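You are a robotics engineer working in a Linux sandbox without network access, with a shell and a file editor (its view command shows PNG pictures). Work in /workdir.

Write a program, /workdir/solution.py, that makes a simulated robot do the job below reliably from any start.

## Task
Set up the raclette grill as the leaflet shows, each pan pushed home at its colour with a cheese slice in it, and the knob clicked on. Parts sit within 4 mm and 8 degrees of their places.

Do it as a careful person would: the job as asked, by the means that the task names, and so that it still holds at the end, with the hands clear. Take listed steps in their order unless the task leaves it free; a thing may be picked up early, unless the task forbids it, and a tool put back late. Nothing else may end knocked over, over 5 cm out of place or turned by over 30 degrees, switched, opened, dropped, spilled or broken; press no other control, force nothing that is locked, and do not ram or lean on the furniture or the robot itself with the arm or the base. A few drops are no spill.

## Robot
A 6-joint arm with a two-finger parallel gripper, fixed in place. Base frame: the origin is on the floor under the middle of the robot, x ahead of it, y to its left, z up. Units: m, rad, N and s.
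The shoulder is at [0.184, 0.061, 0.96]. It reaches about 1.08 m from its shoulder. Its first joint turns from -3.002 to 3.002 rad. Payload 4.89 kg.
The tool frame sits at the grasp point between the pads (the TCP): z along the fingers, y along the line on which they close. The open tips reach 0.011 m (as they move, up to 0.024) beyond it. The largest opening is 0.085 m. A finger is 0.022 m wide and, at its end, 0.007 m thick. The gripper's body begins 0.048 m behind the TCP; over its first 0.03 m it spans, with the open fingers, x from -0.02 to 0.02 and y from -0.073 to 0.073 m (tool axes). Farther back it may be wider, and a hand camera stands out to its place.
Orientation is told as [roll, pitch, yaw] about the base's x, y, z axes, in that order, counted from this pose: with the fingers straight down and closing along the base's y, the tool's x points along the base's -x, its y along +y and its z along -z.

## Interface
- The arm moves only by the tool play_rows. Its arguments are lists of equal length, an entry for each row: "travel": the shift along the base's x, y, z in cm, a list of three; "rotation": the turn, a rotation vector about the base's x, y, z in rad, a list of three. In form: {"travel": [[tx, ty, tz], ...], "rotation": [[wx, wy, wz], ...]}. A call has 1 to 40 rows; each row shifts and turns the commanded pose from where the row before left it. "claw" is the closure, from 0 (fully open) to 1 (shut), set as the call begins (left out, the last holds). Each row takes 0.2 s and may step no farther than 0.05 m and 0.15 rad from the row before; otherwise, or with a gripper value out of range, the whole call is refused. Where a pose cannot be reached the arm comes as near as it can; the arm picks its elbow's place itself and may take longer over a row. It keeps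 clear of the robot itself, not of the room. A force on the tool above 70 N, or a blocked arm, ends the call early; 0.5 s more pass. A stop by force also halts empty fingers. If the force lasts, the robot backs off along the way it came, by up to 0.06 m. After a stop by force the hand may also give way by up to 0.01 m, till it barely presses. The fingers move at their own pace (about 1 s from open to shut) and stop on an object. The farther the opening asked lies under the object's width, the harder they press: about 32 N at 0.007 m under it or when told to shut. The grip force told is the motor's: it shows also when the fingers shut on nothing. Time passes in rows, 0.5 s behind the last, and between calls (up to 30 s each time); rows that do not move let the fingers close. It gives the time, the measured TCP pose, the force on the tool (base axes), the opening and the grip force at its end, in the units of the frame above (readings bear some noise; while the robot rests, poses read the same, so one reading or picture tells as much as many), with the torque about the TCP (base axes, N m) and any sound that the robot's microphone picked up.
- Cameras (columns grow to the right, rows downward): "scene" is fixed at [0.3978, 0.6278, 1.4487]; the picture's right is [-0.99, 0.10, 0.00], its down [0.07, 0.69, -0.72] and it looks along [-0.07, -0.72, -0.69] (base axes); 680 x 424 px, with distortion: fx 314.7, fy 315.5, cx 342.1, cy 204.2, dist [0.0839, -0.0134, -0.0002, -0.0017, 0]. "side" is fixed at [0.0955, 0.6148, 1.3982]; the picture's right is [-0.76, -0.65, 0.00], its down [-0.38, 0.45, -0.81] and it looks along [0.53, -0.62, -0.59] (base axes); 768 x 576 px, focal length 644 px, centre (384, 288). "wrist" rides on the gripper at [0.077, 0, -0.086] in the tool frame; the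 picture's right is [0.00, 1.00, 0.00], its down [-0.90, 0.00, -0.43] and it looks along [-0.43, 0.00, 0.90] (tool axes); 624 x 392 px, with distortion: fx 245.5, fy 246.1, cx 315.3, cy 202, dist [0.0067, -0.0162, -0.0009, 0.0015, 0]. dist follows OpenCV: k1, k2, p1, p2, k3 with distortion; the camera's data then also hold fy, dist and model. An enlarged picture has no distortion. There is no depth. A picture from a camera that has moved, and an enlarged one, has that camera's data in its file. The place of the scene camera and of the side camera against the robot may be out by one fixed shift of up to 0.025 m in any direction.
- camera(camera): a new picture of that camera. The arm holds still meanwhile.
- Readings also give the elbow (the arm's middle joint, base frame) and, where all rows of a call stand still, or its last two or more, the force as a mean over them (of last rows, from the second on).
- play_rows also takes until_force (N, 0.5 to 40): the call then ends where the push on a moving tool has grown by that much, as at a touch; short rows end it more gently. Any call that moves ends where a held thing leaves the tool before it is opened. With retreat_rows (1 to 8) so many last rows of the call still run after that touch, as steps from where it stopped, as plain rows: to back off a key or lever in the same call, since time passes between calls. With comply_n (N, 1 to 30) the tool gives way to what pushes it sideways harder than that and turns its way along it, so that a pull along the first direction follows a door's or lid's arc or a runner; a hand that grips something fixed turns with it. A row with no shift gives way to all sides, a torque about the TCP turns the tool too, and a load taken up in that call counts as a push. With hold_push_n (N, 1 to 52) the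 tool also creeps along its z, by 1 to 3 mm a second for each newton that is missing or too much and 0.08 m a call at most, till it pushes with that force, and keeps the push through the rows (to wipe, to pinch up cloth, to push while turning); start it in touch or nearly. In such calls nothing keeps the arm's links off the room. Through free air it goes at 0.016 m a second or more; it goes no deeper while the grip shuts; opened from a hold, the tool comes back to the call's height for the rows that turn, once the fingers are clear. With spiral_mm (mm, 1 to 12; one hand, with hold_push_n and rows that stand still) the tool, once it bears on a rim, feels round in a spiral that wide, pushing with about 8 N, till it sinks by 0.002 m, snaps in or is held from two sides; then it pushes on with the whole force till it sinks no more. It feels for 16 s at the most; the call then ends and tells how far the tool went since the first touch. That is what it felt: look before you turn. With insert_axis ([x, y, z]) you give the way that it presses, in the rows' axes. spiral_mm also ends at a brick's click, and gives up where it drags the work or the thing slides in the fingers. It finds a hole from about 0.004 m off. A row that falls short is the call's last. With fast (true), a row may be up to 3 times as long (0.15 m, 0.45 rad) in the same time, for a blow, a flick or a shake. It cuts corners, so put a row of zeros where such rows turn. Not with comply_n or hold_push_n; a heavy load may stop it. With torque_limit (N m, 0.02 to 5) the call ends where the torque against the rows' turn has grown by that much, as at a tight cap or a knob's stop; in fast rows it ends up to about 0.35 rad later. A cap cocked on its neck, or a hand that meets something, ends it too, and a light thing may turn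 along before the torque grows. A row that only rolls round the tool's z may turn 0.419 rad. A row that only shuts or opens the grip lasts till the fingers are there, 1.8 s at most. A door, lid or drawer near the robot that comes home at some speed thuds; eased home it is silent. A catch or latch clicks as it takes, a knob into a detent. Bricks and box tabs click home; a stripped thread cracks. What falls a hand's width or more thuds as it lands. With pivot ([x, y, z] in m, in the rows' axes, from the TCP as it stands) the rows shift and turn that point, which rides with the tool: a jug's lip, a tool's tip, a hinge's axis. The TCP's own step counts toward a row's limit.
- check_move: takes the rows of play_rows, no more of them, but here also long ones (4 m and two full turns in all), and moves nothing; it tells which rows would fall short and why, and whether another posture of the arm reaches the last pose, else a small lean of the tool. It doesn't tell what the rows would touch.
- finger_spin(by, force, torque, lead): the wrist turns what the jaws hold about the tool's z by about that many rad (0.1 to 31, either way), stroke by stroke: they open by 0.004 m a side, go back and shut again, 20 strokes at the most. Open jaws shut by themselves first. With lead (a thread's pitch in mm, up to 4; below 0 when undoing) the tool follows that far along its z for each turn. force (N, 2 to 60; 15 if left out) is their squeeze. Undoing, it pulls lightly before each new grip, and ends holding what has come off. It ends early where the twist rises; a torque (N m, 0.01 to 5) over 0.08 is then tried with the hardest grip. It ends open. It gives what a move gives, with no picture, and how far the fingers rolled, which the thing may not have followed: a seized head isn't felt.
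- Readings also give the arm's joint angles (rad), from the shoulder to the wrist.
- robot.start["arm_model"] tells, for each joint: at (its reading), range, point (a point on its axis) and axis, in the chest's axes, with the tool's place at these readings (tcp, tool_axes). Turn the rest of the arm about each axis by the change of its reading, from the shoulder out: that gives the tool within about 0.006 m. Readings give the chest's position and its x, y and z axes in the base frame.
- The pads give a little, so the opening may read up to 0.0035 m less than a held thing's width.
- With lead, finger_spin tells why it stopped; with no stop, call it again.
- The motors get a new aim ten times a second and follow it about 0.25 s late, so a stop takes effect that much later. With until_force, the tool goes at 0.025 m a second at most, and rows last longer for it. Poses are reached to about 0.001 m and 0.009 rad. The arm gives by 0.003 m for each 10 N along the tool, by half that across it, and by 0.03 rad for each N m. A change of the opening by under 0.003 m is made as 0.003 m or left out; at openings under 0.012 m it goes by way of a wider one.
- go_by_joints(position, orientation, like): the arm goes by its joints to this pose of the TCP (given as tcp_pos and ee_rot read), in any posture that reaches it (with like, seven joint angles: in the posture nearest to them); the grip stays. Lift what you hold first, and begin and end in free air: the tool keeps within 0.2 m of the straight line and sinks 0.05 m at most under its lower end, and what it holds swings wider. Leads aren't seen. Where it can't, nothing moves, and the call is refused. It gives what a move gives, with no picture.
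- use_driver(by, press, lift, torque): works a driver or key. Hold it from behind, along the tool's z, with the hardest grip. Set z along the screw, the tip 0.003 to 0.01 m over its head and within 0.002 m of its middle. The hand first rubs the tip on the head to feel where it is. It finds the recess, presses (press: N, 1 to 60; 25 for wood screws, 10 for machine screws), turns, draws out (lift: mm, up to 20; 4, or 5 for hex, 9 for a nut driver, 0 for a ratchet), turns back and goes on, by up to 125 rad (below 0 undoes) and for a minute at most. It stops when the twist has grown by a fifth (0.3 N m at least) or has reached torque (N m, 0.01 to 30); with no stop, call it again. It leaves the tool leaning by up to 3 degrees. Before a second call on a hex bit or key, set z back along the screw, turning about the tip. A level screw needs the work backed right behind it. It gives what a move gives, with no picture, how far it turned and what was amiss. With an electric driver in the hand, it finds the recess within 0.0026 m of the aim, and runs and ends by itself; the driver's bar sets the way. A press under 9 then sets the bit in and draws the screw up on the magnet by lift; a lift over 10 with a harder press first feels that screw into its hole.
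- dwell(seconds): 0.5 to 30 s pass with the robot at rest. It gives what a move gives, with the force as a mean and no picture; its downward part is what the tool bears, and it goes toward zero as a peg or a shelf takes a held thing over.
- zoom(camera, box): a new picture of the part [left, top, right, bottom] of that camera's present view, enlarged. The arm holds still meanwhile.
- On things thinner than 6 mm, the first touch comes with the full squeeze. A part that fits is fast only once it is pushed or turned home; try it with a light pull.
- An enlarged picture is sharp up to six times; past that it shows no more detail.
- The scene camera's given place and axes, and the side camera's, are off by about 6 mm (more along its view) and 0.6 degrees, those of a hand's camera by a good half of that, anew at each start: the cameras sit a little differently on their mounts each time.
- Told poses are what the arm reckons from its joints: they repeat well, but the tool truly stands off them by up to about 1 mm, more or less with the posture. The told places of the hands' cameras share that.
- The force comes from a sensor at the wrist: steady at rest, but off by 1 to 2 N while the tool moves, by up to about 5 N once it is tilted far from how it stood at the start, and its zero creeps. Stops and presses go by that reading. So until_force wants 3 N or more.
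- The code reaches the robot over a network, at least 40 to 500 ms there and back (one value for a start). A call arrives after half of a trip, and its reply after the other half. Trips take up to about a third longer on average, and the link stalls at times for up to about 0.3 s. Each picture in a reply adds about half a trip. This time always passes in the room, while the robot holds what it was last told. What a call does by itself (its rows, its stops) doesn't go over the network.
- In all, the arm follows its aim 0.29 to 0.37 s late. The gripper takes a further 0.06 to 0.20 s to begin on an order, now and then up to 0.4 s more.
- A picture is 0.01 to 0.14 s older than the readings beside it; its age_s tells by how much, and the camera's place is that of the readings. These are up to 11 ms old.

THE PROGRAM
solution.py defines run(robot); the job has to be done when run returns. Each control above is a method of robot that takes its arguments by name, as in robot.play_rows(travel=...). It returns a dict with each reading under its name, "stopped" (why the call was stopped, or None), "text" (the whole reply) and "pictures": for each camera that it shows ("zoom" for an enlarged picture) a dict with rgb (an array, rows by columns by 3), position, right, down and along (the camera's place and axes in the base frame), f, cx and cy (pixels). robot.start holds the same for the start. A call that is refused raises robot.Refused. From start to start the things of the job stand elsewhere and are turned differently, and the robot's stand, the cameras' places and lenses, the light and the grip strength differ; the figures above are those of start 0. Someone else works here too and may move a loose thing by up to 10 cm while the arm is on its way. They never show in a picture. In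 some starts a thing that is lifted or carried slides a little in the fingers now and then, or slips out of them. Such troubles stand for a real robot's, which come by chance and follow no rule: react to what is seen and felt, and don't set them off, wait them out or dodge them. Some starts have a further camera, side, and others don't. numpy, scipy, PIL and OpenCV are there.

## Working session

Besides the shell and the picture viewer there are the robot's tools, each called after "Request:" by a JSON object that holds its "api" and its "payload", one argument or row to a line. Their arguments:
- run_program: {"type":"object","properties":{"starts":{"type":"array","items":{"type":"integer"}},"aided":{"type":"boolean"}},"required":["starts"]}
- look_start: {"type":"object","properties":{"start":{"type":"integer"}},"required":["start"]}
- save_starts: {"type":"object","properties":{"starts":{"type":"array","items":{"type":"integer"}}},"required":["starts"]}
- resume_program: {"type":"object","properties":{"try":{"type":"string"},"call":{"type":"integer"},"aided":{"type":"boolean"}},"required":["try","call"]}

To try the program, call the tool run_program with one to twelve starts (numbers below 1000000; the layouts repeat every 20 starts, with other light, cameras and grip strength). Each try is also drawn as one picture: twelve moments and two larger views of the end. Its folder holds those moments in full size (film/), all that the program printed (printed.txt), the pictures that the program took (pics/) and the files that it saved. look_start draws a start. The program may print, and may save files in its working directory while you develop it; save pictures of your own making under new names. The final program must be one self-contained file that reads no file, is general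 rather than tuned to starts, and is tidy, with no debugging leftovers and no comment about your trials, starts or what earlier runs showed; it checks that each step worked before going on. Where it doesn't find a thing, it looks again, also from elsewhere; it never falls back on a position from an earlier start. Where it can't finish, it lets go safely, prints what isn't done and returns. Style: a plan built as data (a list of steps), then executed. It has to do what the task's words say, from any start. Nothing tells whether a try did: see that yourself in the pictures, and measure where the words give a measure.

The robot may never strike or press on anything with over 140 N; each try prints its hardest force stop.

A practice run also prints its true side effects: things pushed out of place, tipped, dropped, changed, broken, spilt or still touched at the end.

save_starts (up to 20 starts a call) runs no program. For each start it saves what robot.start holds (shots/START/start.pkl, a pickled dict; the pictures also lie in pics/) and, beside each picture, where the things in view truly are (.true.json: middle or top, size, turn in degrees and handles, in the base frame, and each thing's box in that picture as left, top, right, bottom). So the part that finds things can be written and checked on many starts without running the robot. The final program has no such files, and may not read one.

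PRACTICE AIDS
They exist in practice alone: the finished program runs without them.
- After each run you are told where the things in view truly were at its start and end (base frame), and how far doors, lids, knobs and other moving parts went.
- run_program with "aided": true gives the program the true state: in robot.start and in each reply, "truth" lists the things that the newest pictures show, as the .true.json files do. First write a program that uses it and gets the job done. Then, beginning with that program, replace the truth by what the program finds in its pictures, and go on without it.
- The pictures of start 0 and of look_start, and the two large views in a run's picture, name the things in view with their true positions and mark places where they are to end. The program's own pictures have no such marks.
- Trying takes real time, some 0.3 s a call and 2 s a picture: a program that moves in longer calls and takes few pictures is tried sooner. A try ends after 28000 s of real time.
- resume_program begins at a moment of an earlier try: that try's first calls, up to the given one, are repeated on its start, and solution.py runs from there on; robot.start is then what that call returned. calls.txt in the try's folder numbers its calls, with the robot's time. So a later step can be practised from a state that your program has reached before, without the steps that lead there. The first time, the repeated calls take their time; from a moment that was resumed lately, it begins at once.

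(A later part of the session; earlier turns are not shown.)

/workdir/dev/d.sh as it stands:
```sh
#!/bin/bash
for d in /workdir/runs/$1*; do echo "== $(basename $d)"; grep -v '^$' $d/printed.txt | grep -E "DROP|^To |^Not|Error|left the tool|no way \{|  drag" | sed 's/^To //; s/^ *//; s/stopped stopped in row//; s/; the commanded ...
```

Request:
{"api": "run_program", "payload": {
  "starts": [100,101,102,103,104,105,106,107]
}}

```text
start 100: the program ran to its end; ended at 2226 s after 1426 calls; force stops 0; side effects: none; picture: runs/028_start100/film.png
truly, at the start (base frame, m): raclette grill middle [0.597, -0.009, 0.784], turned -89.0 degrees; red raclette pan middle [0.479, 0.275, 0.755], turned 0.0 degrees; yellow raclette pan middle [0.558, 0.275, 0.755], turned 0.0 degrees; green raclette pan middle [0.637, 0.275, 0.755], turned 0.0 degrees; blue raclette pan middle [0.716, 0.275, 0.755], turned 0.0 degrees; raclette slice middle [0.493, 0.397, 0.771], turned -90.0 degrees; raclette slice middle [0.703, 0.397, 0.771], turned -90.0 degrees; raclette slice middle [0.563, 0.397, 0.771], turned -90.0 degrees; raclette slice middle [0.633, 0.397, 0.771], turned -90.0 degrees; ribbed plate middle [0.648, -0.3, 0.76], turned -90.0 degrees; pancake plate middle [0.511, -0.3, 0.76], turned -90.0 degrees; cheese scraper middle [0.662, -0.423, 0.802], turned -90.0 degrees; cheese scraper middle [0.606, -0.423, 0.802], turned -90.0 degrees; cheese scraper middle [0.55, -0.423, 0.802], turned -90.0 degrees; cheese scraper middle [0.494, -0.423, 0.802], turned -90.0 degrees; heat knob middle [0.723, -0.42, 0.756], turned -90.0 degrees
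truly, at the end (base frame, m): raclette grill middle [0.597, -0.009, 0.784], turned -89.0 degrees; red raclette pan middle [0.479, 0.278, 0.755], turned 1.0 degrees; yellow raclette pan middle [0.562, 0.024, 0.769], turned -89.0 degrees; green raclette pan middle [0.467, 0.207, 0.764], turned 141.0 degrees; blue raclette pan middle [0.564, -0.113, 0.769], turned -89.0 degrees; raclette slice middle [0.597, -0.111, 0.768], turned -179.0 degrees; raclette slice middle [0.632, 0.361, 0.759], turned -75.0 degrees; raclette slice middle [0.586, 0.032, 0.776], turned 24.0 degrees; raclette slice middle [0.595, 0.026, 0.768], turned -89.0 degrees; ribbed plate middle [0.603, 0.061, 0.825], turned -90.0 degrees; pancake plate middle [0.599, -0.078, 0.828], turned -89.0 degrees; cheese scraper middle [0.662, -0.423, 0.802], turned -90.0 degrees; cheese scraper middle [0.606, -0.423, 0.802], turned -90.0 degrees; cheese scraper middle [0.55, -0.423, 0.802], turned -90.0 degrees; cheese scraper middle [0.494, -0.423, 0.802], turned -90.0 degrees; heat knob middle [0.585, -0.164, 0.829], turned -92.0 degrees

start 101: the program ran to its end; ended at 1735 s after 928 calls; force stops 0; side effects: none; picture: runs/028_start101/film.png
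truly, at the start (base frame, m): raclette grill middle [0.468, 0.044, 0.784], turned -88.0 degrees; red raclette pan middle [0.379, 0.325, 0.755], turned 0.0 degrees; yellow raclette pan middle [0.458, 0.325, 0.755], turned 0.0 degrees; green raclette pan middle [0.537, 0.325, 0.755], turned 0.0 degrees; blue raclette pan middle [0.616, 0.325, 0.755], turned 0.0 degrees; raclette slice middle [0.393, 0.447, 0.771], turned -90.0 degrees; raclette slice middle [0.603, 0.447, 0.771], turned -90.0 degrees; raclette slice middle [0.463, 0.447, 0.771], turned -90.0 degrees; raclette slice middle [0.533, 0.447, 0.771], turned -90.0 degrees; ribbed plate middle [0.548, -0.25, 0.76], turned -90.0 degrees; pancake plate middle [0.411, -0.25, 0.76], turned -90.0 degrees; cheese scraper middle [0.562, -0.373, 0.802], turned -90.0 degrees; cheese scraper middle [0.506, -0.373, 0.802], turned -90.0 degrees; cheese scraper middle [0.45, -0.373, 0.802], turned -90.0 degrees; cheese scraper middle [0.394, -0.373, 0.802], turned -90.0 degrees; heat knob middle [0.623, -0.37, 0.756], turned -90.0 degrees
truly, at the end (base frame, m): raclette grill middle [0.468, 0.044, 0.784], turned -88.0 degrees; red raclette pan middle [0.428, 0.147, 0.769], turned -88.0 degrees; yellow raclette pan middle [0.431, 0.077, 0.769], turned -88.0 degrees; green raclette pan middle [0.433, 0.008, 0.769], turned -88.0 degrees; blue raclette pan middle [0.437, -0.061, 0.769], turned -88.0 degrees; raclette slice middle [0.472, -0.061, 0.768], turned -178.0 degrees; raclette slice middle [0.462, 0.148, 0.768], turned -179.0 degrees; raclette slice middle [0.468, 0.009, 0.768], turned -178.0 degrees; raclette slice middle [0.466, 0.077, 0.768], turned -88.0 degrees; ribbed plate middle [0.466, 0.115, 0.828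], turned -88.0 degrees; pancake plate middle [0.471, -0.025, 0.828], turned -88.0 degrees; cheese scraper middle [0.562, -0.373, 0.802], turned -90.0 degrees; cheese scraper middle [0.506, -0.373, 0.802], turned -90.0 degrees; cheese scraper middle [0.449, -0.373, 0.802], turned -90.0 degrees; cheese scraper middle [0.395, -0.373, 0.802], turned -90.0 degrees; heat knob middle [0.459, -0.111, 0.829], turned -176.0 degrees

start 102: the program ran to its end; ended at 1482 s after 867 calls; force stops 0; side effects: none; picture: runs/028_start102/film.png
truly, at the start (base frame, m): raclette grill middle [0.481, 0.147, 0.784], turned -89.0 degrees; red raclette pan middle [0.379, 0.425, 0.755], turned 0.0 degrees; yellow raclette pan middle [0.458, 0.425, 0.755], turned 0.0 degrees; green raclette pan middle [0.537, 0.425, 0.755], turned 0.0 degrees; blue raclette pan middle [0.616, 0.425, 0.755], turned 0.0 degrees; raclette slice middle [0.393, 0.547, 0.771], turned -90.0 degrees; raclette slice middle [0.603, 0.547, 0.771], turned -90.0 degrees; raclette slice middle [0.463, 0.547, 0.771], turned -90.0 degrees; raclette slice middle [0.533, 0.547, 0.771], turned -90.0 degrees; ribbed plate middle [0.548, -0.15, 0.76], turned -90.0 degrees; pancake plate middle [0.411, -0.15, 0.76], turned -90.0 degrees; cheese scraper middle [0.562, -0.273, 0.802], turned -90.0 degrees; cheese scraper middle [0.506, -0.273, 0.802], turned -90.0 degrees; cheese scraper middle [0.45, -0.273, 0.802], turned -90.0 degrees; cheese scraper middle [0.394, -0.273, 0.802], turned -90.0 degrees; heat knob middle [0.623, -0.27, 0.756], turned -90.0 degrees
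truly, at the end (base frame, m): raclette grill middle [0.481, 0.147, 0.784], turned -89.0 degrees; red raclette pan middle [0.443, 0.249, 0.769], turned -89.0 degrees; yellow raclette pan middle [0.446, 0.18, 0.769], turned -89.0 degrees; green raclette pan middle [0.446, 0.111, 0.769], turned -89.0 degrees; blue raclette pan middle [0.447, 0.042, 0.769], turned -89.0 degrees; raclette slice middle [0.482, 0.043, 0.768], turned -179.0 degrees; raclette slice middle [0.481, 0.249, 0.768], turned -176.0 degrees; raclette slice middle [0.481, 0.112, 0.768], turned -178.0 degrees; raclette slice middle [0.481, 0.183, 0.768], turned -178.0 degrees; ribbed plate middle [0.48, 0.217, 0.828], turned -89.0 degrees; pancake plate middle [0.483, 0.078, 0.828], turned -89.0 degrees; cheese scraper middle [0.562, -0.273, 0.802], turned -90.0 degrees; cheese scraper middle [0.506, -0.273, 0.802], turned -90.0 degrees; cheese scraper middle [0.45, -0.273, 0.802], turned -90.0 degrees; cheese scraper middle [0.394, -0.273, 0.802], turned -90.0 degrees; heat knob middle [0.469, -0.009, 0.829], turned -116.0 degrees

start 103: the program ran to its end; ended at 1797 s after 1158 calls; force stops 0; side effects: none; picture: runs/028_start103/film.png
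truly, at the start (base frame, m): raclette grill middle [0.503, 0.04, 0.784], turned -90.0 degrees; red raclette pan middle [0.379, 0.325, 0.755], turned 0.0 degrees; yellow raclette pan middle [0.458, 0.325, 0.755], turned 0.0 degrees; green raclette pan middle [0.537, 0.325, 0.755], turned 0.0 degrees; blue raclette pan middle [0.616, 0.325, 0.755], turned 0.0 degrees; raclette slice middle [0.393, 0.447, 0.771], turned -90.0 degrees; raclette slice middle [0.603, 0.447, 0.771], turned -90.0 degrees; raclette slice middle [0.463, 0.447, 0.771], turned -90.0 degrees; raclette slice middle [0.533, 0.447, 0.771], turned -90.0 degrees; ribbed plate middle [0.548, -0.25, 0.76], turned -90.0 degrees; pancake plate middle [0.409, -0.234, 0.76], turned -176.0 degrees; cheese scraper middle [0.562, -0.373, 0.802], turned -90.0 degrees; cheese scraper middle [0.506, -0.373, 0.802], turned -90.0 degrees; cheese scraper middle [0.45, -0.373, 0.802], turned -90.0 degrees; cheese scraper middle [0.394, -0.373, 0.802], turned -90.0 degrees; heat knob middle [0.623, -0.37, 0.756], turned -90.0 degrees
truly, at the end (base frame, m): raclette grill middle [0.503, 0.04, 0.784], turned -90.0 degrees; red raclette pan middle [0.467, 0.144, 0.769], turned -90.0 degrees; yellow raclette pan middle [0.467, 0.075, 0.769], turned -90.0 degrees; green raclette pan middle [0.467, 0.006, 0.769], turned -90.0 degrees; blue raclette pan middle [0.467, -0.062, 0.769], turned -90.0 degrees; raclette slice middle [0.503, -0.062, 0.768], turned 179.0 degrees; raclette slice middle [0.503, 0.147, 0.768], turned 179.0 degrees; raclette slice middle [0.502, 0.006, 0.768], turned -179.0 degrees; raclette slice middle [0.502, 0.074, 0.768], turned -179.0 degrees; ribbed plate middle [0.504, 0.111, 0.828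], turned -90.0 degrees; pancake plate middle [0.504, -0.031, 0.828], turned -90.0 degrees; cheese scraper middle [0.562, -0.373, 0.802], turned -90.0 degrees; cheese scraper middle [0.506, -0.373, 0.802], turned -90.0 degrees; cheese scraper middle [0.45, -0.373, 0.802], turned -90.0 degrees; cheese scraper middle [0.395, -0.373, 0.802], turned -90.0 degrees; heat knob middle [0.506, -0.149, 0.754], turned 161.0 degrees

start 104: the program ran to its end; ended at 1473 s after 901 calls; force stops 0; side effects: none; picture: runs/028_start104/film.png
truly, at the start (base frame, m): raclette grill middle [0.617, 0.047, 0.784], turned -85.0 degrees; red raclette pan middle [0.53, 0.325, 0.755], turned 0.0 degrees; yellow raclette pan middle [0.609, 0.325, 0.755], turned 0.0 degrees; green raclette pan middle [0.688, 0.324, 0.755], turned 0.0 degrees; blue raclette pan middle [0.767, 0.324, 0.755], turned 0.0 degrees; raclette slice middle [0.543, 0.447, 0.771], turned -90.0 degrees; raclette slice middle [0.753, 0.447, 0.771], turned -90.0 degrees; raclette slice middle [0.613, 0.447, 0.771], turned -90.0 degrees; raclette slice middle [0.683, 0.447, 0.771], turned -90.0 degrees; ribbed plate middle [0.716, -0.288, 0.76], turned 11.0 degrees; pancake plate middle [0.558, -0.261, 0.76], turned -89.0 degrees; cheese scraper middle [0.712, -0.38, 0.802], turned -89.0 degrees; cheese scraper middle [0.656, -0.382, 0.802], turned -89.0 degrees; cheese scraper middle [0.6, -0.383, 0.802], turned -89.0 degrees; cheese scraper middle [0.544, -0.384, 0.802], turned -89.0 degrees; heat knob middle [0.773, -0.376, 0.756], turned -89.0 degrees
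truly, at the end (base frame, m): raclette grill middle [0.617, 0.047, 0.784], turned -85.0 degrees; red raclette pan middle [0.571, 0.147, 0.769], turned -84.0 degrees; yellow raclette pan middle [0.578, 0.078, 0.769], turned -85.0 degrees; green raclette pan middle [0.583, 0.009, 0.769], turned -85.0 degrees; blue raclette pan middle [0.591, -0.061, 0.769], turned -85.0 degrees; raclette slice middle [0.627, -0.054, 0.768], turned -85.0 degrees; raclette slice middle [0.606, 0.15, 0.768], turned 95.0 degrees; raclette slice middle [0.618, 0.012, 0.768], turned -176.0 degrees; raclette slice middle [0.614, 0.081, 0.768], turned -175.0 degrees; ribbed plate middle [0.611, 0.118, 0.828], turned -85.0 degrees; pancake plate middle [0.624, -0.022, 0.828], turned -85.0 degrees; cheese scraper middle [0.714, -0.38, 0.802], turned -89.0 degrees; cheese scraper middle [0.659, -0.381, 0.802], turned -89.0 degrees; cheese scraper middle [0.6, -0.383, 0.802], turned -89.0 degrees; cheese scraper middle [0.544, -0.384, 0.802], turned -89.0 degrees; heat knob middle [0.64, -0.148, 0.75], turned -88.0 degrees

start 105: the program ran to its end; ended at 1477 s after 910 calls; force stops 0; side effects: none; picture: runs/028_start105/film.png
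truly, at the start (base frame, m): raclette grill middle [0.647, 0.099, 0.784], turned -90.0 degrees; red raclette pan middle [0.529, 0.375, 0.755], turned 0.0 degrees; yellow raclette pan middle [0.608, 0.375, 0.755], turned 0.0 degrees; green raclette pan middle [0.687, 0.375, 0.755], turned 0.0 degrees; blue raclette pan middle [0.766, 0.375, 0.755], turned 0.0 degrees; raclette slice middle [0.543, 0.497, 0.771], turned -90.0 degrees; raclette slice middle [0.753, 0.497, 0.771], turned -90.0 degrees; raclette slice middle [0.613, 0.497, 0.771], turned -90.0 degrees; raclette slice middle [0.683, 0.497, 0.771], turned -90.0 degrees; ribbed plate middle [0.697, -0.2, 0.76], turned -89.0 degrees; pancake plate middle [0.56, -0.202, 0.76], turned -89.0 degrees; cheese scraper middle [0.712, -0.323, 0.802], turned -89.0 degrees; cheese scraper middle [0.656, -0.324, 0.802], turned -89.0 degrees; cheese scraper middle [0.6, -0.324, 0.802], turned -89.0 degrees; cheese scraper middle [0.544, -0.325, 0.802], turned -89.0 degrees; heat knob middle [0.773, -0.32, 0.756], turned -89.0 degrees
truly, at the end (base frame, m): raclette grill middle [0.648, 0.099, 0.784], turned -91.0 degrees; red raclette pan middle [0.613, 0.203, 0.769], turned -91.0 degrees; yellow raclette pan middle [0.611, 0.134, 0.769], turned -91.0 degrees; green raclette pan middle [0.611, 0.066, 0.769], turned -91.0 degrees; blue raclette pan middle [0.61, -0.003, 0.769], turned -91.0 degrees; raclette slice middle [0.645, -0.004, 0.768], turned 89.0 degrees; raclette slice middle [0.648, 0.203, 0.768], turned 179.0 degrees; raclette slice middle [0.646, 0.065, 0.768], turned 179.0 degrees; raclette slice middle [0.647, 0.134, 0.768], turned 179.0 degrees; ribbed plate middle [0.65, 0.168, 0.828], turned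 -91.0 degrees; pancake plate middle [0.648, 0.029, 0.828], turned -91.0 degrees; cheese scraper middle [0.713, -0.323, 0.802], turned -89.0 degrees; cheese scraper middle [0.657, -0.324, 0.802], turned -89.0 degrees; cheese scraper middle [0.601, -0.324, 0.802], turned -89.0 degrees; cheese scraper middle [0.545, -0.325, 0.802], turned -89.0 degrees; heat knob middle [0.631, -0.056, 0.829], turned -179.0 degrees

start 106: the program ran to its end; ended at 1446 s after 963 calls; force stops 0; side effects: none; picture: runs/028_start106/film.png
truly, at the start (base frame, m): raclette grill middle [0.676, 0.043, 0.784], turned -89.0 degrees; red raclette pan middle [0.579, 0.325, 0.755], turned 0.0 degrees; yellow raclette pan middle [0.658, 0.325, 0.755], turned 0.0 degrees; green raclette pan middle [0.737, 0.325, 0.755], turned 0.0 degrees; blue raclette pan middle [0.816, 0.325, 0.755], turned 0.0 degrees; raclette slice middle [0.593, 0.447, 0.771], turned -90.0 degrees; raclette slice middle [0.803, 0.447, 0.771], turned -90.0 degrees; raclette slice middle [0.663, 0.447, 0.771], turned -90.0 degrees; raclette slice middle [0.733, 0.447, 0.771], turned -90.0 degrees; ribbed plate middle [0.748, -0.25, 0.76], turned -90.0 degrees; pancake plate middle [0.611, -0.25, 0.76], turned -90.0 degrees; cheese scraper middle [0.762, -0.373, 0.802], turned -90.0 degrees; cheese scraper middle [0.706, -0.373, 0.802], turned -90.0 degrees; cheese scraper middle [0.65, -0.373, 0.802], turned -90.0 degrees; cheese scraper middle [0.594, -0.373, 0.802], turned -90.0 degrees; heat knob middle [0.823, -0.37, 0.756], turned -90.0 degrees
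truly, at the end (base frame, m): raclette grill middle [0.678, 0.044, 0.784], turned -90.0 degrees; red raclette pan middle [0.642, 0.147, 0.769], turned -90.0 degrees; yellow raclette pan middle [0.642, 0.078, 0.769], turned -90.0 degrees; green raclette pan middle [0.641, 0.008, 0.769], turned -90.0 degrees; blue raclette pan middle [0.643, -0.061, 0.769], turned -90.0 degrees; raclette slice middle [0.678, -0.06, 0.768], turned -180.0 degrees; raclette slice middle [0.676, 0.146, 0.768], turned -180.0 degrees; raclette slice middle [0.676, 0.011, 0.768], turned -89.0 degrees; raclette slice middle [0.676, 0.077, 0.768], turned 179.0 degrees; ribbed plate middle [0.678, 0.115, 0.828], turned -90.0 degrees; pancake plate middle [0.679, -0.026, 0.828], turned -90.0 degrees; cheese scraper middle [0.762, -0.373, 0.802], turned -90.0 degrees; cheese scraper middle [0.706, -0.373, 0.802], turned -90.0 degrees; cheese scraper middle [0.65, -0.373, 0.802], turned -90.0 degrees; cheese scraper middle [0.594, -0.373, 0.802], turned -90.0 degrees; heat knob middle [0.663, -0.111, 0.829], turned -92.0 degrees

start 107: the program ran to its end; ended at 2001 s after 1247 calls; force stops 0; side effects: none; picture: runs/028_start107/film.png
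truly, at the start (base frame, m): raclette grill middle [0.553, 0.19, 0.784], turned -90.0 degrees; red raclette pan middle [0.429, 0.461, 0.755], turned 0.0 degrees; yellow raclette pan middle [0.508, 0.461, 0.755], turned 0.0 degrees; green raclette pan middle [0.587, 0.461, 0.755], turned 0.0 degrees; blue raclette pan middle [0.666, 0.462, 0.755], turned 0.0 degrees; raclette slice middle [0.442, 0.583, 0.771], turned -90.0 degrees; raclette slice middle [0.652, 0.584, 0.771], turned -90.0 degrees; raclette slice middle [0.512, 0.583, 0.771], turned -90.0 degrees; raclette slice middle [0.582, 0.584, 0.771], turned -90.0 degrees; ribbed plate middle [0.593, -0.112, 0.76], turned -88.0 degrees; pancake plate middle [0.456, -0.118, 0.76], turned -88.0 degrees; cheese scraper middle [0.612, -0.234, 0.802], turned -88.0 degrees; cheese scraper middle [0.556, -0.237, 0.802], turned -88.0 degrees; cheese scraper middle [0.5, -0.239, 0.802], turned -88.0 degrees; cheese scraper middle [0.444, -0.241, 0.802], turned -88.0 degrees; heat knob middle [0.677, -0.243, 0.756], turned -2.0 degrees
truly, at the end (base frame, m): raclette grill middle [0.553, 0.19, 0.784], turned -90.0 degrees; red raclette pan middle [0.411, 0.292, 0.749], turned -89.0 degrees; yellow raclette pan middle [0.518, 0.224, 0.769], turned -90.0 degrees; green raclette pan middle [0.519, 0.154, 0.769], turned -90.0 degrees; blue raclette pan middle [0.518, 0.086, 0.769], turned -90.0 degrees; raclette slice middle [0.553, 0.085, 0.768], turned -90.0 degrees; raclette slice middle [0.448, 0.291, 0.748], turned -89.0 degrees; raclette slice middle [0.553, 0.153, 0.768], turned -90.0 degrees; raclette slice middle [0.555, 0.221, 0.768], turned 180.0 degrees; ribbed plate middle [0.554, 0.261, 0.828],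 turned -90.0 degrees; pancake plate middle [0.554, 0.12, 0.828], turned -90.0 degrees; cheese scraper middle [0.612, -0.234, 0.802], turned -88.0 degrees; cheese scraper middle [0.556, -0.237, 0.802], turned -88.0 degrees; cheese scraper middle [0.5, -0.239, 0.802], turned -88.0 degrees; cheese scraper middle [0.444, -0.241, 0.802], turned -88.0 degrees; heat knob middle [0.538, 0.035, 0.829], turned -13.0 degrees
```

```bash
cd /workdir; dev/d.sh 028 135
```

```text
== 028_start100
DROP blue pan 20 / 27 [507. -49. 874.]
drag [ 3. -0. -0.] []
lay a slice in the blue pan: there is no clear way.
drag [ 3. -0. -0.] []
lay a slice in the blue pan: there is no clear way.
DROP green pan 14 / 23 [528.  69. 875.]
lay a slice in the green pan: the green pan is not to be seen.
push the green pan home: the green pan is not to be seen.
DROP cheese slice 1 / 15 [633. 397. 817.]
! 1091s  6: the held thing left the tool
push the yellow pan home: the yellow pan does not go in.
DROP cheese slice 6 / 15 [620. 365. 831.]
lay a slice in the red pan: the red pan is not to be seen.
push the red pan home: the red pan is not to be seen.
DROP ribbed plate 19 / 20 [595.  60. 879.]
DROP knob 10 / 17 [ 653. -292.  876.]
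lay a slice in the green pan: the green pan is not to be seen.
push the green pan home: the green pan is not to be seen.
lay a slice in the red pan: the red pan is not to be seen.
push the red pan home: the red pan is not to be seen.
Not done: lay a slice in the green pan.
Not done: push the green pan home.
Not done: lay a slice in the red pan.
Not done: push the red pan home.
Not done: stand scraper 1 in its slot.
Not done: stand scraper 2 in its slot.
Not done: stand scraper 3 in its slot.
Not done: stand scraper 4 in its slot.
== 028_start101
DROP cheese slice 8 / 15 [502. 400. 833.]
DROP green pan 22 / 23 [332.   5. 816.]
drag [ 3.  1. -0.] [-1.1, -0.5, -0.6, -0.8, -0.2, -0.2, 0.2, 0.0, 0.1, 1.0]
DROP cheese slice 4 / 15 [518. 431. 832.]
DROP red pan 10 / 28 [368. 316. 865.]
drag [ 1.  3. -0.] [0.0, 0.0, -0.1, 0.0, -0.1, 0.0, 0.9, 1.0, 2.1]
DROP pancake plate 4 / 15 [ 412. -251.  880.]
DROP knob 4 / 18 [ 623. -370.  876.]
Not done: stand scraper 1 in its slot.
Not done: stand scraper 2 in its slot.
Not done: stand scraper 3 in its slot.
Not done: stand scraper 4 in its slot.
== 028_start102
DROP cheese slice 7 / 15 [495. 507. 832.]
! 471s  1: the held thing left the tool
DROP yellow pan 1 / 30 [457. 423. 806.]
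drag [ 0. -3. -0.] [-0.6, -0.9, -0.6, -1.0, -0.4, -0.4, -0.6, 0.8, 1.8]
! 739s  1: the held thing left the tool
DROP cheese slice 14 / 15 [376. 459. 821.]
drag [-10.   0.  -0.] [-1.3, -0.9, 0.2, 0.3, 1.0]
drag [-4.  1. -0.] [-1.4, -1.0, -1.1, 0.2, -0.1, 0.5, 2.8]
DROP red pan 9 / 23 [370. 409. 805.]
drag [-5.  1. -0.] []
lay a slice in the red pan: there is no clear way.
DROP ribbed plate 19 / 20 [479. 215. 880.]
DROP knob 4 / 18 [ 623. -271.  876.]
drag [-5.  1. -0.] []
lay a slice in the red pan: there is no clear way.
drag [-5.  1. -0.] []
lay a slice in the red pan: there is no clear way.
drag [-5.  1. -0.] []
lay a slice in the red pan: there is no clear way.
drag [-5.  1. -0.] []
lay a slice in the red pan: there is no clear way.
Not done: lay a slice in the red pan.
Not done: stand scraper 1 in its slot.
Not done: stand scraper 2 in its slot.
Not done: stand scraper 3 in its slot.
Not done: stand scraper 4 in its slot.
== 028_start103
DROP green pan 2 / 29 [538. 325. 815.]
drag [ 0. -3.  0.] [0.1, 0.2, 0.8, 1.1, 2.1, 2.0, 2.9]
DROP cheese slice 6 / 15 [504. 417. 832.]
DROP cheese slice 10 / 15 [437. 384. 835.]
lay a slice in the red pan: the cheese slice is no longer in the fingers.
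DROP red pan 17 / 24 [367. 276. 805.]
DROP pancake plate 8 / 20 [ 427. -172.  880.]
DROP knob 14 / 17 [ 512. -157.  875.]
click the knob on: the knob is not where it was.
no way {('pick', False): 50} [582. -73. 747.] [-0.1  1.   0. ] [-0.4 -0.1  0.9]
Not done: click the knob on.
Not done: stand scraper 1 in its slot.
Not done: stand scraper 2 in its slot.
Not done: stand scraper 3 in its slot.
Not done: stand scraper 4 in its slot.
== 028_start104
DROP blue pan 16 / 28 [609.  97. 876.]
drag [ 2. -3.  0.] [0.3, 0.5, 0.9, 0.8, 2.3, 2.3, 3.2]
drag [ 1. -3.  0.] [0.2, 0.5, 0.8, 0.7, 2.0, 2.1, 2.6]
DROP cheese slice 14 / 15 [685. 359. 821.]
! 517s  1: the held thing left the tool
! 645s  1: the held thing left the tool
DROP yellow pan 2 / 23 [609. 326. 831.]
drag [-0. -3. -0.] [0.2, 0.3, 0.3, 0.6, 0.7, 0.2, 0.8, 0.7, 1.8, 1.7, 2.2, 2.6]
DROP cheese slice 12 / 15 [546. 368. 840.]
DROP pancake plate 3 / 16 [ 558. -262.  858.]
DROP knob 15 / 18 [ 640. -150.  877.]
no way {('pick', False): 56} [ 640. -148.  751.] [ 0.1  1.  -0. ] [-0.  0.  1.]
Not done: click the knob on.
Not done: stand scraper 1 in its slot.
Not done: stand scraper 2 in its slot.
Not done: stand scraper 3 in its slot.
Not done: stand scraper 4 in its slot.
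== 028_start105
lay a slice in the blue pan: there is no clear way.
DROP blue pan 30 / 33 [508.  44. 815.]
drag [ 4.  0. -0.] [0.5, 0.2, 0.0, 0.0, 0.1, 1.4, 0.9, 2.1, 2.6]
DROP cheese slice 12 / 15 [678. 418. 839.]
DROP cheese slice 12 / 15 [612. 418. 839.]
DROP red pan 21 / 23 [510. 229. 806.]
drag [ 4. -0. -0.] [0.3, 0.0, 0.0, -0.2, 0.6, 0.6, 1.9, 1.7, 2.5]
DROP ribbed plate 1 / 20 [ 697. -201.  812.]
DROP knob 4 / 18 [ 772. -319.  876.]
Not done: stand scraper 1 in its slot.
Not done: stand scraper 2 in its slot.
Not done: stand scraper 3 in its slot.
Not done: stand scraper 4 in its slot.
== 028_start106
DROP cheese slice 4 / 25 [604. 440. 863.]
! 273s  4: the held thing left the tool
drag [ 1. -3.  0.] [0.0, 0.1, 0.2, 0.4, 1.2, 1.1, 2.4]
DROP green pan 6 / 33 [715. 322. 865.]
drag [-2.  3. -0.] [0.2, -0.1, -0.2, -0.1, 0.1, -0.2, 1.0, 1.1, 1.8, 2.3]
! 691s  1: the held thing left the tool
DROP cheese slice 4 / 15 [762. 430. 833.]
DROP red pan 21 / 23 [537. 165. 805.]
drag [ 4.  1. -0.] [-0.3, 0.2, 0.2, 0.1, 0.2, 0.2, 0.5, 0.2, 1.6, 1.5, 2.5]
DROP pancake plate 14 / 15 [677. -26. 880.]
DROP knob 9 / 18 [ 761. -272.  876.]
Not done: stand scraper 1 in its slot.
Not done: stand scraper 2 in its slot.
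Not done: stand scraper 3 in its slot.
Not done: stand scraper 4 in its slot.
== 028_start107
DROP cheese slice 3 / 15 [518. 575. 833.]
lay a slice in the green pan: the cheese slice is no longer in the fingers.
! 496s  1: the held thing left the tool
drag [ 1. -5. -0.] [0.8, 0.8, 0.3, 0.9, 1.7, 1.9, 2.6, 2.5, 3.1]
drag [ 0.  2. -0.] [1.1, 0.7, 0.6, 0.7, 0.9, 1.0, 1.1, 2.1, 2.0, 3.3]
DROP yellow pan 11 / 26 [464. 436. 815.]
drag [ 0.  4. -0.] []
lay a slice in the yellow pan: there is no clear way.
! 836s  1: the held thing left the tool
DROP cheese slice 2 / 15 [652. 579. 834.]
! 898s  1: the held thing left the tool
DROP red pan 22 / 23 [417. 293. 806.]
lay a slice in the red pan: the red pan is not to be seen.
push the red pan home: the red pan is not to be seen.
DROP pancake plate 11 / 16 [518.  33. 879.]
DROP knob 7 / 18 [ 646. -179.  876.]
drag [ 0.  4. -0.] []
lay a slice in the yellow pan: there is no clear way.
drag [ 0.  4. -0.] []
lay a slice in the yellow pan: there is no clear way.
drag [ 0.  4. -0.] []
lay a slice in the yellow pan: there is no clear way.
drag [ 0.  4. -0.] []
lay a slice in the yellow pan: there is no clear way.
lay a slice in the red pan: the red pan is not to be seen.
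push the red pan home: the red pan is not to be seen.
Not done: lay a slice in the yellow pan.
Not done: lay a slice in the red pan.
Not done: push the red pan home.
Not done: stand scraper 1 in its slot.
Not done: stand scraper 2 in its slot.
Not done: stand scraper 3 in its slot.
Not done: stand scraper 4 in its slot.
```

```bash
cd /workdir; cat dev/v.py; grep -v '^$' runs/028_start107/printed.txt | sed -n '/DROP red pan/,+22p' | cut -c1-220; echo; grep -v '^$' runs/028_start105/printed.txt | sed -n '/lay a slice in the blue pan try 1/,+12p' | cut -c1-200
```

```text
from t import *
@lru_cache
def gains_of(d): return white_balance(cv2.imdecode(pickle.load(open(f'{d}/v001.pk','rb'))['rgb'],1))
def loadpk(d,n):
    o=pickle.load(open(f'{d}/v{n:03d}.pk','rb')); rgb=cv2.imdecode(o['rgb'],1); T=o['told']
    pic=dict(rgb=rgb,position=spot(T)/1000,right=T[:3,0],down=T[:3,1],along=T[:3,2],f=o['f'],cx=o['c'][0],cy=o['c'][1])
    v=View(pic,o['tool'],o['opening'],o['mount'],gains_of(d)); v.raw=rgb; v.truth=o['truth']; v.n=n; return v
SH=dict(grill=GRILL,ribbed=RIBBED,pancake=PANCAKE,slice=SLICE,knob=KNOB,scraper=SCRAPER,tray=TRAY,**{c:pan(c) for c in PAN_COLOURS})
def fits(d): return pickle.load(open(d+'/fits.pk','rb'))
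def scr(f): return [([(Hollow if h and h[0] else Solid)(c,p) for c,p,*h in sh],P) for sh,P in f['screens']]
def rundir(a): return f'/workdir/runs/{a}'
if __name__=='__main__':
    d=rundir(sys.argv[1]); F=fits(d); ims=[]
    for a in sys.argv[2:]:
        n=int(a); v=loadpk(d,n); im=draw(v,[],1); txt=a
        for f in F:
            if n in f['v']:
                e=find_edges(v,SH[f['name']],f['pose'],1,[v.hand,*scr(f)]); txt+=f" {f['name']} {f['sup']:.2f}"
                for p,s in zip(v.project(e.points),e.support()): cv2.circle(im,tuple(np.int32(p*16)),24,(0,int(255*s),int(255*(1-s))),-1,cv2.LINE_AA,4)
        cv2.putText(im,txt,(4,16),0,0.55,(255,0,255),2); ims.append(im)
    mont(ims,'/workdir/v/a.png',min(3,len(ims)),w=520,h=325)
    DROP red pan 22 / 23 [417. 293. 806.]
To push the red pan home: it slipped out of the fingers.
[984s] lay a slice in the red pan try 3
    fit study grill v[95, 96] sup 0.84 d [-0.   0.1  0. ] [-0. -0. -0.] 
    candidates red pan v[97, 98] [(0.47, [340.0, 291.0, 740.0], 0), (0.47, [340.0, 290.0, 740.0], 0), (0.47, [340.0, 290.0, 740.0], 0)] truth []
    FAIL study red v[99, 100] sup 0.39(max 0.42) d [0. 0. 0.] [ 0. -0. -0.] 
    FAIL study red v[101, 102] sup 0.36(max 0.42) d [0. 0. 0.] [-0.  0. -0.] 
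    candidates red pan v[103, 104] [(0.48, [340.0, 290.0, 740.0], 0), (0.48, [340.0, 290.0, 740.0], 0), (0.48, [340.0, 290.0, 740.0], 0)] truth []
    FAIL study red v[105, 106] sup 0.39(max 0.43) d [0. 0. 0.] [ 0. -0. -0.] 
    FAIL study red v[107, 108] sup 0.36(max 0.40) d [0. 0. 0.] [ 0. -0. -0.] 
    candidates red pan v[109, 110] [(0.36, [504.0, 307.0, 740.0], 0), (0.33, [505.0, 307.0, 740.0], 0), (0.33, [504.0, 307.0, 740.0], 0)] truth []
    candidates red pan v[111, 112] [] truth []
    candidates red pan v[113, 114] [] truth []
    candidates red pan v[115, 116] [] truth []
    candidates red pan v[117, 118] [] truth []
    candidates red pan v[119, 120] [] truth []
    candidates red pan v[121, 122] [] truth []
    candidates red pan v[123, 124] [] truth []
    candidates red pan v[125, 126] [] truth []
    candidates red pan v[127, 128] [(0.21, [491.0, -400.0, 740.0], 0), (0.2, [501.0, -399.0, 740.0], 0), (0.15, [494.0, -431.0, 740.0], 0)] truth []
    candidates red pan v[129, 130] [(0.19, [600.0, -401.0, 740.0], 0), (0.19, [611.0, -428.0, 740.0], 0), (0.19, [612.0, -399.0, 740.0], 0)] truth []
To lay a slice in the red pan: the red pan is not to be seen.
[1216s] lay a slice in the red pan try 4

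[89s] lay a slice in the blue pan try 1
    choose 0 pick [533. 497. 801.  -0.  -0. -30.] put [767. 429. 788.  89.  -0.  35.] 16
    fit take slice v[16] sup 0.89 d [-0.1  0.5  0. ] [-0. -0. -0.] 
    weight 0.3 op 46.1 g 1.5
To lay a slice in the blue pan: there is no clear way.
    fit holds slice v[17] sup 0.70->0.88#1 d [0.1 0.7 2.3] [-0.  -3.9  0. ] 
    move 2/3N TOUCH short [-0.5  0.7 10.5] F [-1.1, -0.9, 0.6] op 46.1 g 1.3
    move 2/3N TOUCH short [-0.6 -0.6  8.6] F [-1.1, -0.4, 0.3] op 46.1 g 1.1
    move 2/3N TOUCH short [-0.2  0.6  6.1] F [-1.0, -0.4, 0.2] op 46.1 g 1.3
    UNDONE [-220.8   85.2   21. ] [  0.3 -90.    0.3]
[157s] lay a slice in the blue pan try 2
    fit study blue v[18, 19] sup 0.88 d [-0.2  0.1  0. ] [ 0.  -0.   0.2] 
    fit study slice v[20, 21] sup 0.88 d [-0.8  1.9  0. ] [-0.   0.   0.2] 
```

```bash
cd /workdir/dev; export OMP_NUM_THREADS=1; python v.py 028_start107 95 96 97 98 99 100
```

```text
(no output)
```

View /workdir/v/a.png

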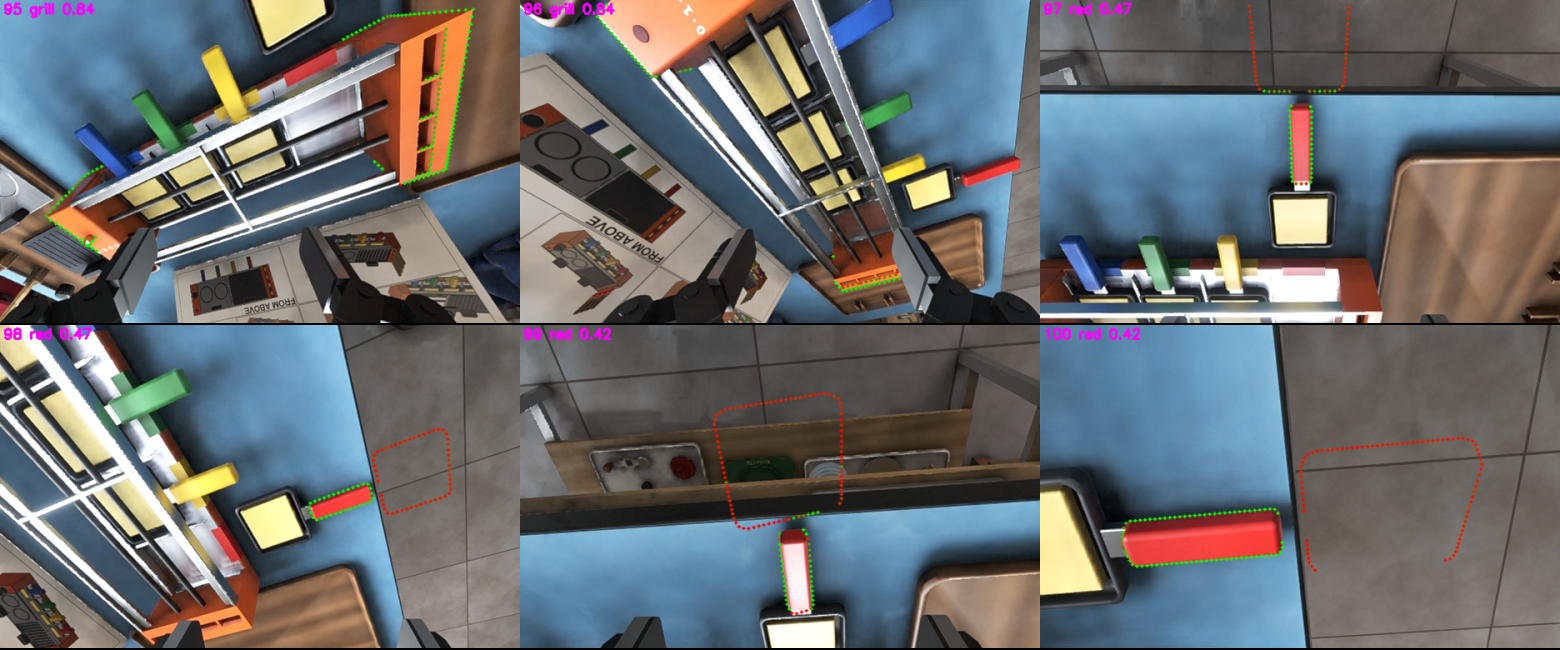

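```bash
cd /workdir; cat src/30_vision.py
```

```text
# ---------------------------------------------------------------- seeing

SHADES = {  # how each material looks, from deep shade to glare
    "grey": "0a0a0a 1a120e 1a1616 2a2616 2a2a2e 3a3a3e 5e626a 868a92 e2daea",
    "tray": "22160e 2a1e16 322622 4a3226 5a3a2a 5a3a2a 563e32 624232 724e3a 6a5246 6e5242 967e72",
    "table": "16222a 2a3e4e 324e62 3a5a72 4e7a96 82ceea",
    "orange": "52261e 662616 5a3a3a 963216 da5a2e e65a26 de662e fa7a36 e27a56 f69642 f6925a faae5e eeaa86 eecebe",
    "red": "be221e ea2e2a ca3e3e de8a8e",
    "yellow": "966e1a eaca2e eeda42 f2f26a f6feb2",
    "green": "2a522a 3e9646 a6deba",
    "blue": "121e3e 224292 3a7aea 668ade a6c2ee",
    "cream": "3a2e16 624a1e 9e8a46 a68e42 f2d26e ded282 f2e6a2 f6feda",
    "wood": "362616 56321a 423a2a 825a32 86623a 926a3e 927246 9a7e52 a6966e f6ba72 eace9a d6d2b6 faeac6 eef2e6",
}
BACKGROUNDS = ("grey", "tray", "table", "orange")
LOOKALIKES = {"yellow": ("cream", "wood"), "cream": ("yellow", "wood"), "wood": ("cream",),
              "orange": ("red", "yellow", "cream")}
TABLE_TINT = np.array([0.68, 1.02, 1.30])


def colour_tables():
    """For each material, how likely it is against the backgrounds at each colour of a 64 x 64 x 64 cube."""
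    def tint(rgb):
        r, g, b = np.log(np.float32(rgb) + 12).T
        glare = np.clip((np.max(rgb, axis=1) - 215) / 40, 0, 1)
        return np.stack([r - g, g - b, (r + g + b) / 15 + 0.2 * glare], axis=1)

    cube = tint(np.indices((64, 64, 64)).reshape(3, -1).T * 4 + 2)
    likeness = {}
    for name, shades in SHADES.items():
        tints = tint([list(bytes.fromhex(shade)) for shade in shades.split()])
        gaps = [norm(cube - one, axis=1) / (0.06 + 0.08 * norm(one[:2])) for one in tints]
        likeness[name] = np.float32(sum((1 + gap ** 2 / 4) ** -4 for gap in gaps)).reshape(64, 64, 64)
    return {name: value / (sum(likeness[other] for other in {name, *BACKGROUNDS}) + 0.01)
            for name, value in likeness.items()}


COLOURS = colour_tables()


def white_balance(rgb):
    """The gains that give the blue table its usual tint."""
    r, g, b = np.moveaxis(np.float32(rgb), 2, 0)
    table = np.float32(rgb)[(g > 1.2 * r + 5) & (b > 1.05 * g) & (b < 1.6 * g) & (b < 250)]
    if len(table) < 2000:
        return np.ones(3)
    return TABLE_TINT / np.median(table / table.mean(axis=1, keepdims=True), axis=0)


def sample(image, pixels):
    count = pixels.size // 2
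    rows = np.resize(np.float32(pixels), (count // 256 + 1, 256, 2))
    values = cv2.remap(image, rows, None, cv2.INTER_LINEAR, borderMode=cv2.BORDER_REPLICATE)
    return values.reshape((-1,) + image.shape[2:])[:count].reshape(pixels.shape[:-1] + image.shape[2:])


def camera_pose(picture):
    pose = shift(*1000 * np.array(picture["position"]))
    pose[:3, :3] = Rotation.from_matrix(np.array([picture[k] for k in ("right", "down", "along")]).T).as_matrix()
    return pose


class View:
    """One undistorted picture of the wrist camera, and the hand as it stood."""

    def __init__(self, picture, tool, opening, mount, gains):
        self.told, self.mount, self.tool, self.opening = camera_pose(picture), mount, tool, opening
        self.focal, self.centre = picture["f"], np.array([picture["cx"], picture["cy"]])
        self.rgb = cv2.GaussianBlur(np.float32(picture["rgb"] * gains).clip(0, 255), (0, 0), 0.8)
        self.size = np.array(self.rgb.shape[1::-1])
        self.hand = (HAND + fingers(round(opening)), tool)
        self.maps = {}

    @property
    def camera(self):
        return self.told @ self.mount

    def project(self, points):
        local = moved(inv(self.camera), points)
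        return self.centre + self.focal * local[..., :2] / np.maximum(local[..., 2:], 1)

    def frames(self, pixels, margin=3):
        return ((pixels > margin) & (pixels < self.size - 1 - margin)).all(axis=-1)

    def map(self, colour):
        """Each pixel's likeness to a colour; "line" is an edge between any two colours."""
        if colour not in self.maps:
            if colour == "line":
                self.maps[colour] = np.zeros(self.rgb.shape[:2], np.float32)
            elif colour == "black":
                self.maps[colour] = self.map("grey") * np.exp(-self.rgb.mean(axis=2) / 90)
            else:
                r, g, b = np.moveaxis(np.uint8(self.rgb) // 4, 2, 0)
                self.maps[colour] = COLOURS[colour][r, g, b]
        return self.maps[colour]

    def blank(self, shape, pose):
        """Takes a known thing's colours out of the picture, lest it be found again as another."""
        for solid in shape:
            corners = moved(pose, solid.points)
            if solid.colour in SHADES and moved(inv(self.camera), corners)[:, 2].min() > 10:
                ring = cv2.convexHull(np.int32(self.project(corners)))
                for colour in (solid.colour, *LOOKALIKES.get(solid.colour, ())):
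                    cv2.fillConvexPoly(self.map(colour), ring, 0)


def outline(view, shape, pose, screens=(), spacing=6.0):
    """Points on the unhidden outline of each solid: (colour, points, outward directions)."""
    eye = spot(view.camera)
    pieces = []
    for solid in shape:
        if solid.colour:
            corners = moved(pose, solid.points)
            pixels = view.project(corners)
            ring = cv2.convexHull(np.float32(pixels), returnPoints=False)[:, 0]
            ring = np.append(ring, ring[0])
            way = np.r_[0, np.cumsum(norm(np.diff(pixels[ring], axis=0), axis=1))]
            stops = np.linspace(0, way[-1], int(np.clip(way[-1] / spacing, 8, 250)), endpoint=False)
            side = np.searchsorted(way, stops, side="right") - 1
            run = corners[ring[side + 1]] - corners[ring[side]]
            points = corners[ring[side]] + run * ((stops - way[side]) / np.diff(way)[side])[:, None]
            outward = np.cross(run, points - eye)
            pieces.append((solid, points, outward / norm(outward, axis=1)[:, None]))
    owners = np.concatenate([[shape.index(solid)] * len(points) for solid, points, _ in pieces])
    colours = np.array([shape[owner].colour for owner in owners])
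    points, outward = (np.vstack([piece[k] for piece in pieces]) for k in (1, 2))
    seen = np.ones(len(points), bool)
    for solids, place in [(shape, pose), *screens]:
        own = solids is shape and place is pose
        local_eye, local = moved(inv(place), eye), moved(inv(place), points + 0.6 * outward)
        rays = (local - local_eye) / norm(local - local_eye, axis=1)[:, None]
        for index, solid in enumerate(solids):
            near = norm(np.cross(rays, solid.middle - local_eye), axis=1) < solid.radius + 2
            near &= seen & ~(own & (owners == index))
            if near.any():
                blends = (colours[near] == solid.colour) & (solid.colour != "line")
                seen[near] = ~solid.hides(local_eye, local[near], -0.2 if own else 1.0,
                                          np.where(blends, 1.1, 1.0)[:, None])
    return colours[seen], points[seen], outward[seen]


@dataclass
class Edges:
    """What a picture shows along an outline."""
    points: np.ndarray
    outward: np.ndarray
    gap: np.ndarray       # from the outline outward to the edge found
    trust: np.ndarray     # 0 to 1: how sharp that edge is, and how well its colours suit
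    fill: np.ndarray      # 0 to 1: how far the solid's colour reaches up to the outline and no farther, if it has one
    noise: np.ndarray

    def weights(self, reach):
        return self.trust / (1 + (self.gap / np.maximum(self.noise, reach / 4)) ** 2) / self.noise ** 2

    def support(self):
        edge = np.minimum(self.trust * 2.5, 1) * np.exp(-(self.gap / self.noise) ** 2 / 8)
        return np.nanmean([edge, self.fill], axis=0)


def find_edges(view, shape, pose, reach, screens=()):
    """The likeliest edge within reach of each point of the outline. Mere lines count only at the least reach."""
    shape = [solid for solid in shape if solid.colour != "line" or reach <= 1]
    colours, points, outward = outline(view, shape, pose, screens)
    framed = view.frames(view.project(points))
    colours, points, outward = colours[framed], points[framed], outward[framed]
    if not len(points):
        return Edges(points, outward, *np.zeros((4, 0)))
    across = view.project(points + outward) - view.project(points)
    pixel = 1 / norm(across, axis=1)
    side = int(np.clip(0.8 / np.median(pixel), 2, 5))
    span = int(reach / np.median(pixel)) + 2 + side
    steps = np.arange(-span, span + 1)
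    path = view.project(points)[:, None] + (across * pixel[:, None])[:, None] * steps[:, None]
    rgb = sample(view.rgb, path)
    around, change = cv2.blur(rgb, (2 * side + 3, 1)) + 15, np.gradient(rgb, axis=1)
    level = around.mean(axis=2)
    shading = change.mean(axis=2) / level
    slope = np.hypot(shading, 1.5 * norm(change - around * shading[..., None], axis=2) / level)
    sharp = slope / (slope + 0.018)
    suits, fill = np.full(slope.shape, 0.5), np.full(len(points), np.nan)
    for colour in set(colours) - {"line"}:
        likeness = sample(view.map(colour), path[colours == colour])
        drop = np.roll(likeness, side, axis=1) - np.roll(likeness, -side, axis=1)
        suits[colours == colour] = np.clip(0.1 * np.roll(likeness, side, axis=1) + drop, 0.02, 1)
        inner, outer = likeness[:, span - side - 1], likeness[:, span + side + 2]
        fill[colours == colour] = inner * (1 - 0.8 * outer)
    peak = (slope >= np.roll(slope, 1, axis=1)) & (slope > np.roll(slope, -1, axis=1))
    trust = sharp ** 2 * suits * peak * (abs(steps) <= span - side)
    best = np.argmax(trust * np.exp(-(steps / (span - side)) ** 2), axis=1).clip(1, 2 * span - 1)
    rows = np.arange(len(points))
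    before, top, after = (slope[rows, best + k] for k in (-1, 0, 1))
    fine = np.clip((after - before) / (2 * (2 * top - before - after) + 1e-6), -0.5, 0.5)
    gap, trust, noise = (steps[best] + fine) * pixel, trust[rows, best], np.hypot(0.25, 0.5 * pixel)
    return Edges(points, outward, gap, trust, fill, noise)


def levers(edges, frame):
    """How each edge point moves outward with a shift and a turn of frame."""
    outward = edges.outward @ frame[:3, :3]
    return np.c_[outward, np.radians(np.cross(moved(inv(frame), edges.points), outward))]


def twist(amounts):
    return shift(*amounts[:3]) @ turn(*amounts[3:])


FINE = (1, 1, 1)  # how far from the outline edges are sought, round by round
REACHES = (5, 4, 3, 2, 1.5, 1, 1)
INDEPENDENT = 0.1  # neighbouring outline points err alike, so each counts for less


def fit(views, shape, pose, spread, frame=None, screens=(), reaches=REACHES, credit=0):
    """Refines a pose, which may be out by spread along and about the axes of frame.

    Gives the pose and the share of its outline that the pictures bear out; credit is a number
    of further outline points that are taken on trust.
    """
    frame = shift(*spot(pose)) if frame is None else frame
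    relative, amounts = inv(frame) @ pose, np.zeros(6)
    stiffness = np.diag(1 / np.maximum(spread, 1e-3) ** 2)
    for reach in reaches:
        normal, pull = stiffness.copy(), -stiffness @ amounts
        for view in views:
            edges = find_edges(view, shape, pose, reach, [view.hand, *screens])
            rows = levers(edges, frame @ shift(*amounts[:3]))
            weighted = rows.T * edges.weights(reach) * INDEPENDENT
            normal, pull = normal + weighted @ rows, pull + weighted @ edges.gap
        amounts = amounts + np.linalg.solve(normal, pull)
        pose = frame @ twist(amounts) @ relative
    support = np.concatenate([find_edges(view, shape, pose, 1, [view.hand, *screens]).support() for view in views])
    return pose, (support.sum() + credit) / (len(support) + credit + 5)


def calibrate(views, grill):
    """Finds how the camera truly sits on the hand, together with the grill's pose."""
    start, amounts = grill, np.zeros(12)
    stiffness = np.diag(1 / np.array([20, 20, 20, 0.01, 0.01, 5] + [3] * 3 + [0.5] * 3) ** 2)
    for reach in (10, 10, 8, 8, 6, 6) + REACHES:
        normal, pull = stiffness.copy(), -stiffness @ amounts
        for view in views:
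            edges = find_edges(view, GRILL, grill, reach, [view.hand])
            rows = np.c_[levers(edges, grill), -levers(edges, view.camera)]
            weighted = rows.T * edges.weights(reach) * INDEPENDENT
            normal, pull = normal + weighted @ rows, pull + weighted @ edges.gap
        amounts = amounts + np.linalg.solve(normal, pull)
        grill = start @ twist(amounts[:6])
        for view in views:
            view.mount = twist(amounts[6:])
    return views[0].mount, grill


def rough_poses(view, shape, rests, ground, grain):
    """Poses on the ground points, the likeliest first, at which the shape's colours fill its outline."""
    shape = [solid for solid in shape if solid.colour in (*SHADES, None)]
    coloured = [solid for solid in shape if solid.colour]
    pixel = np.median(norm(ground - spot(view.camera), axis=1)) / view.focal
    maps = {solid.colour: cv2.GaussianBlur(view.map(solid.colour), (0, 0), 0.4 * grain / pixel) for solid in coloured}
    found = []
    for rest in rests:
        likely = ground
        for solid in coloured:
            pixels = view.project(likely + moved(rest, solid.middle))
            likely = likely[view.frames(pixels) & (sample(maps[solid.colour], pixels) > 0.2)]
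        tiles = likely[:, :2] // (15 * grain) @ [1000, 1]
        for tile in np.unique(tiles):
            places = likely[tiles == tile]
            middle = places.mean(axis=0)
            colours, points, outward = outline(view, shape, shift(*middle) @ rest, (), 2 * grain / pixel)
            scores = np.zeros(len(places))
            for colour in set(colours):
                rim, step = points[colours == colour] - middle, 0.8 * grain * outward[colours == colour]
                inner, outer = (view.project(places[:, None] + rim + k * step) for k in (-1, 1))
                contrast = sample(maps[colour], inner) - sample(maps[colour], outer)
                scores += (contrast * view.frames(outer, 0)).sum(axis=1) / (len(colours) + 5)
            found.append((scores.max(), shift(*places[scores.argmax()]) @ rest))
    return [pose for score, pose in sorted(found, key=lambda item: -item[0]) if score > 0.1]
```

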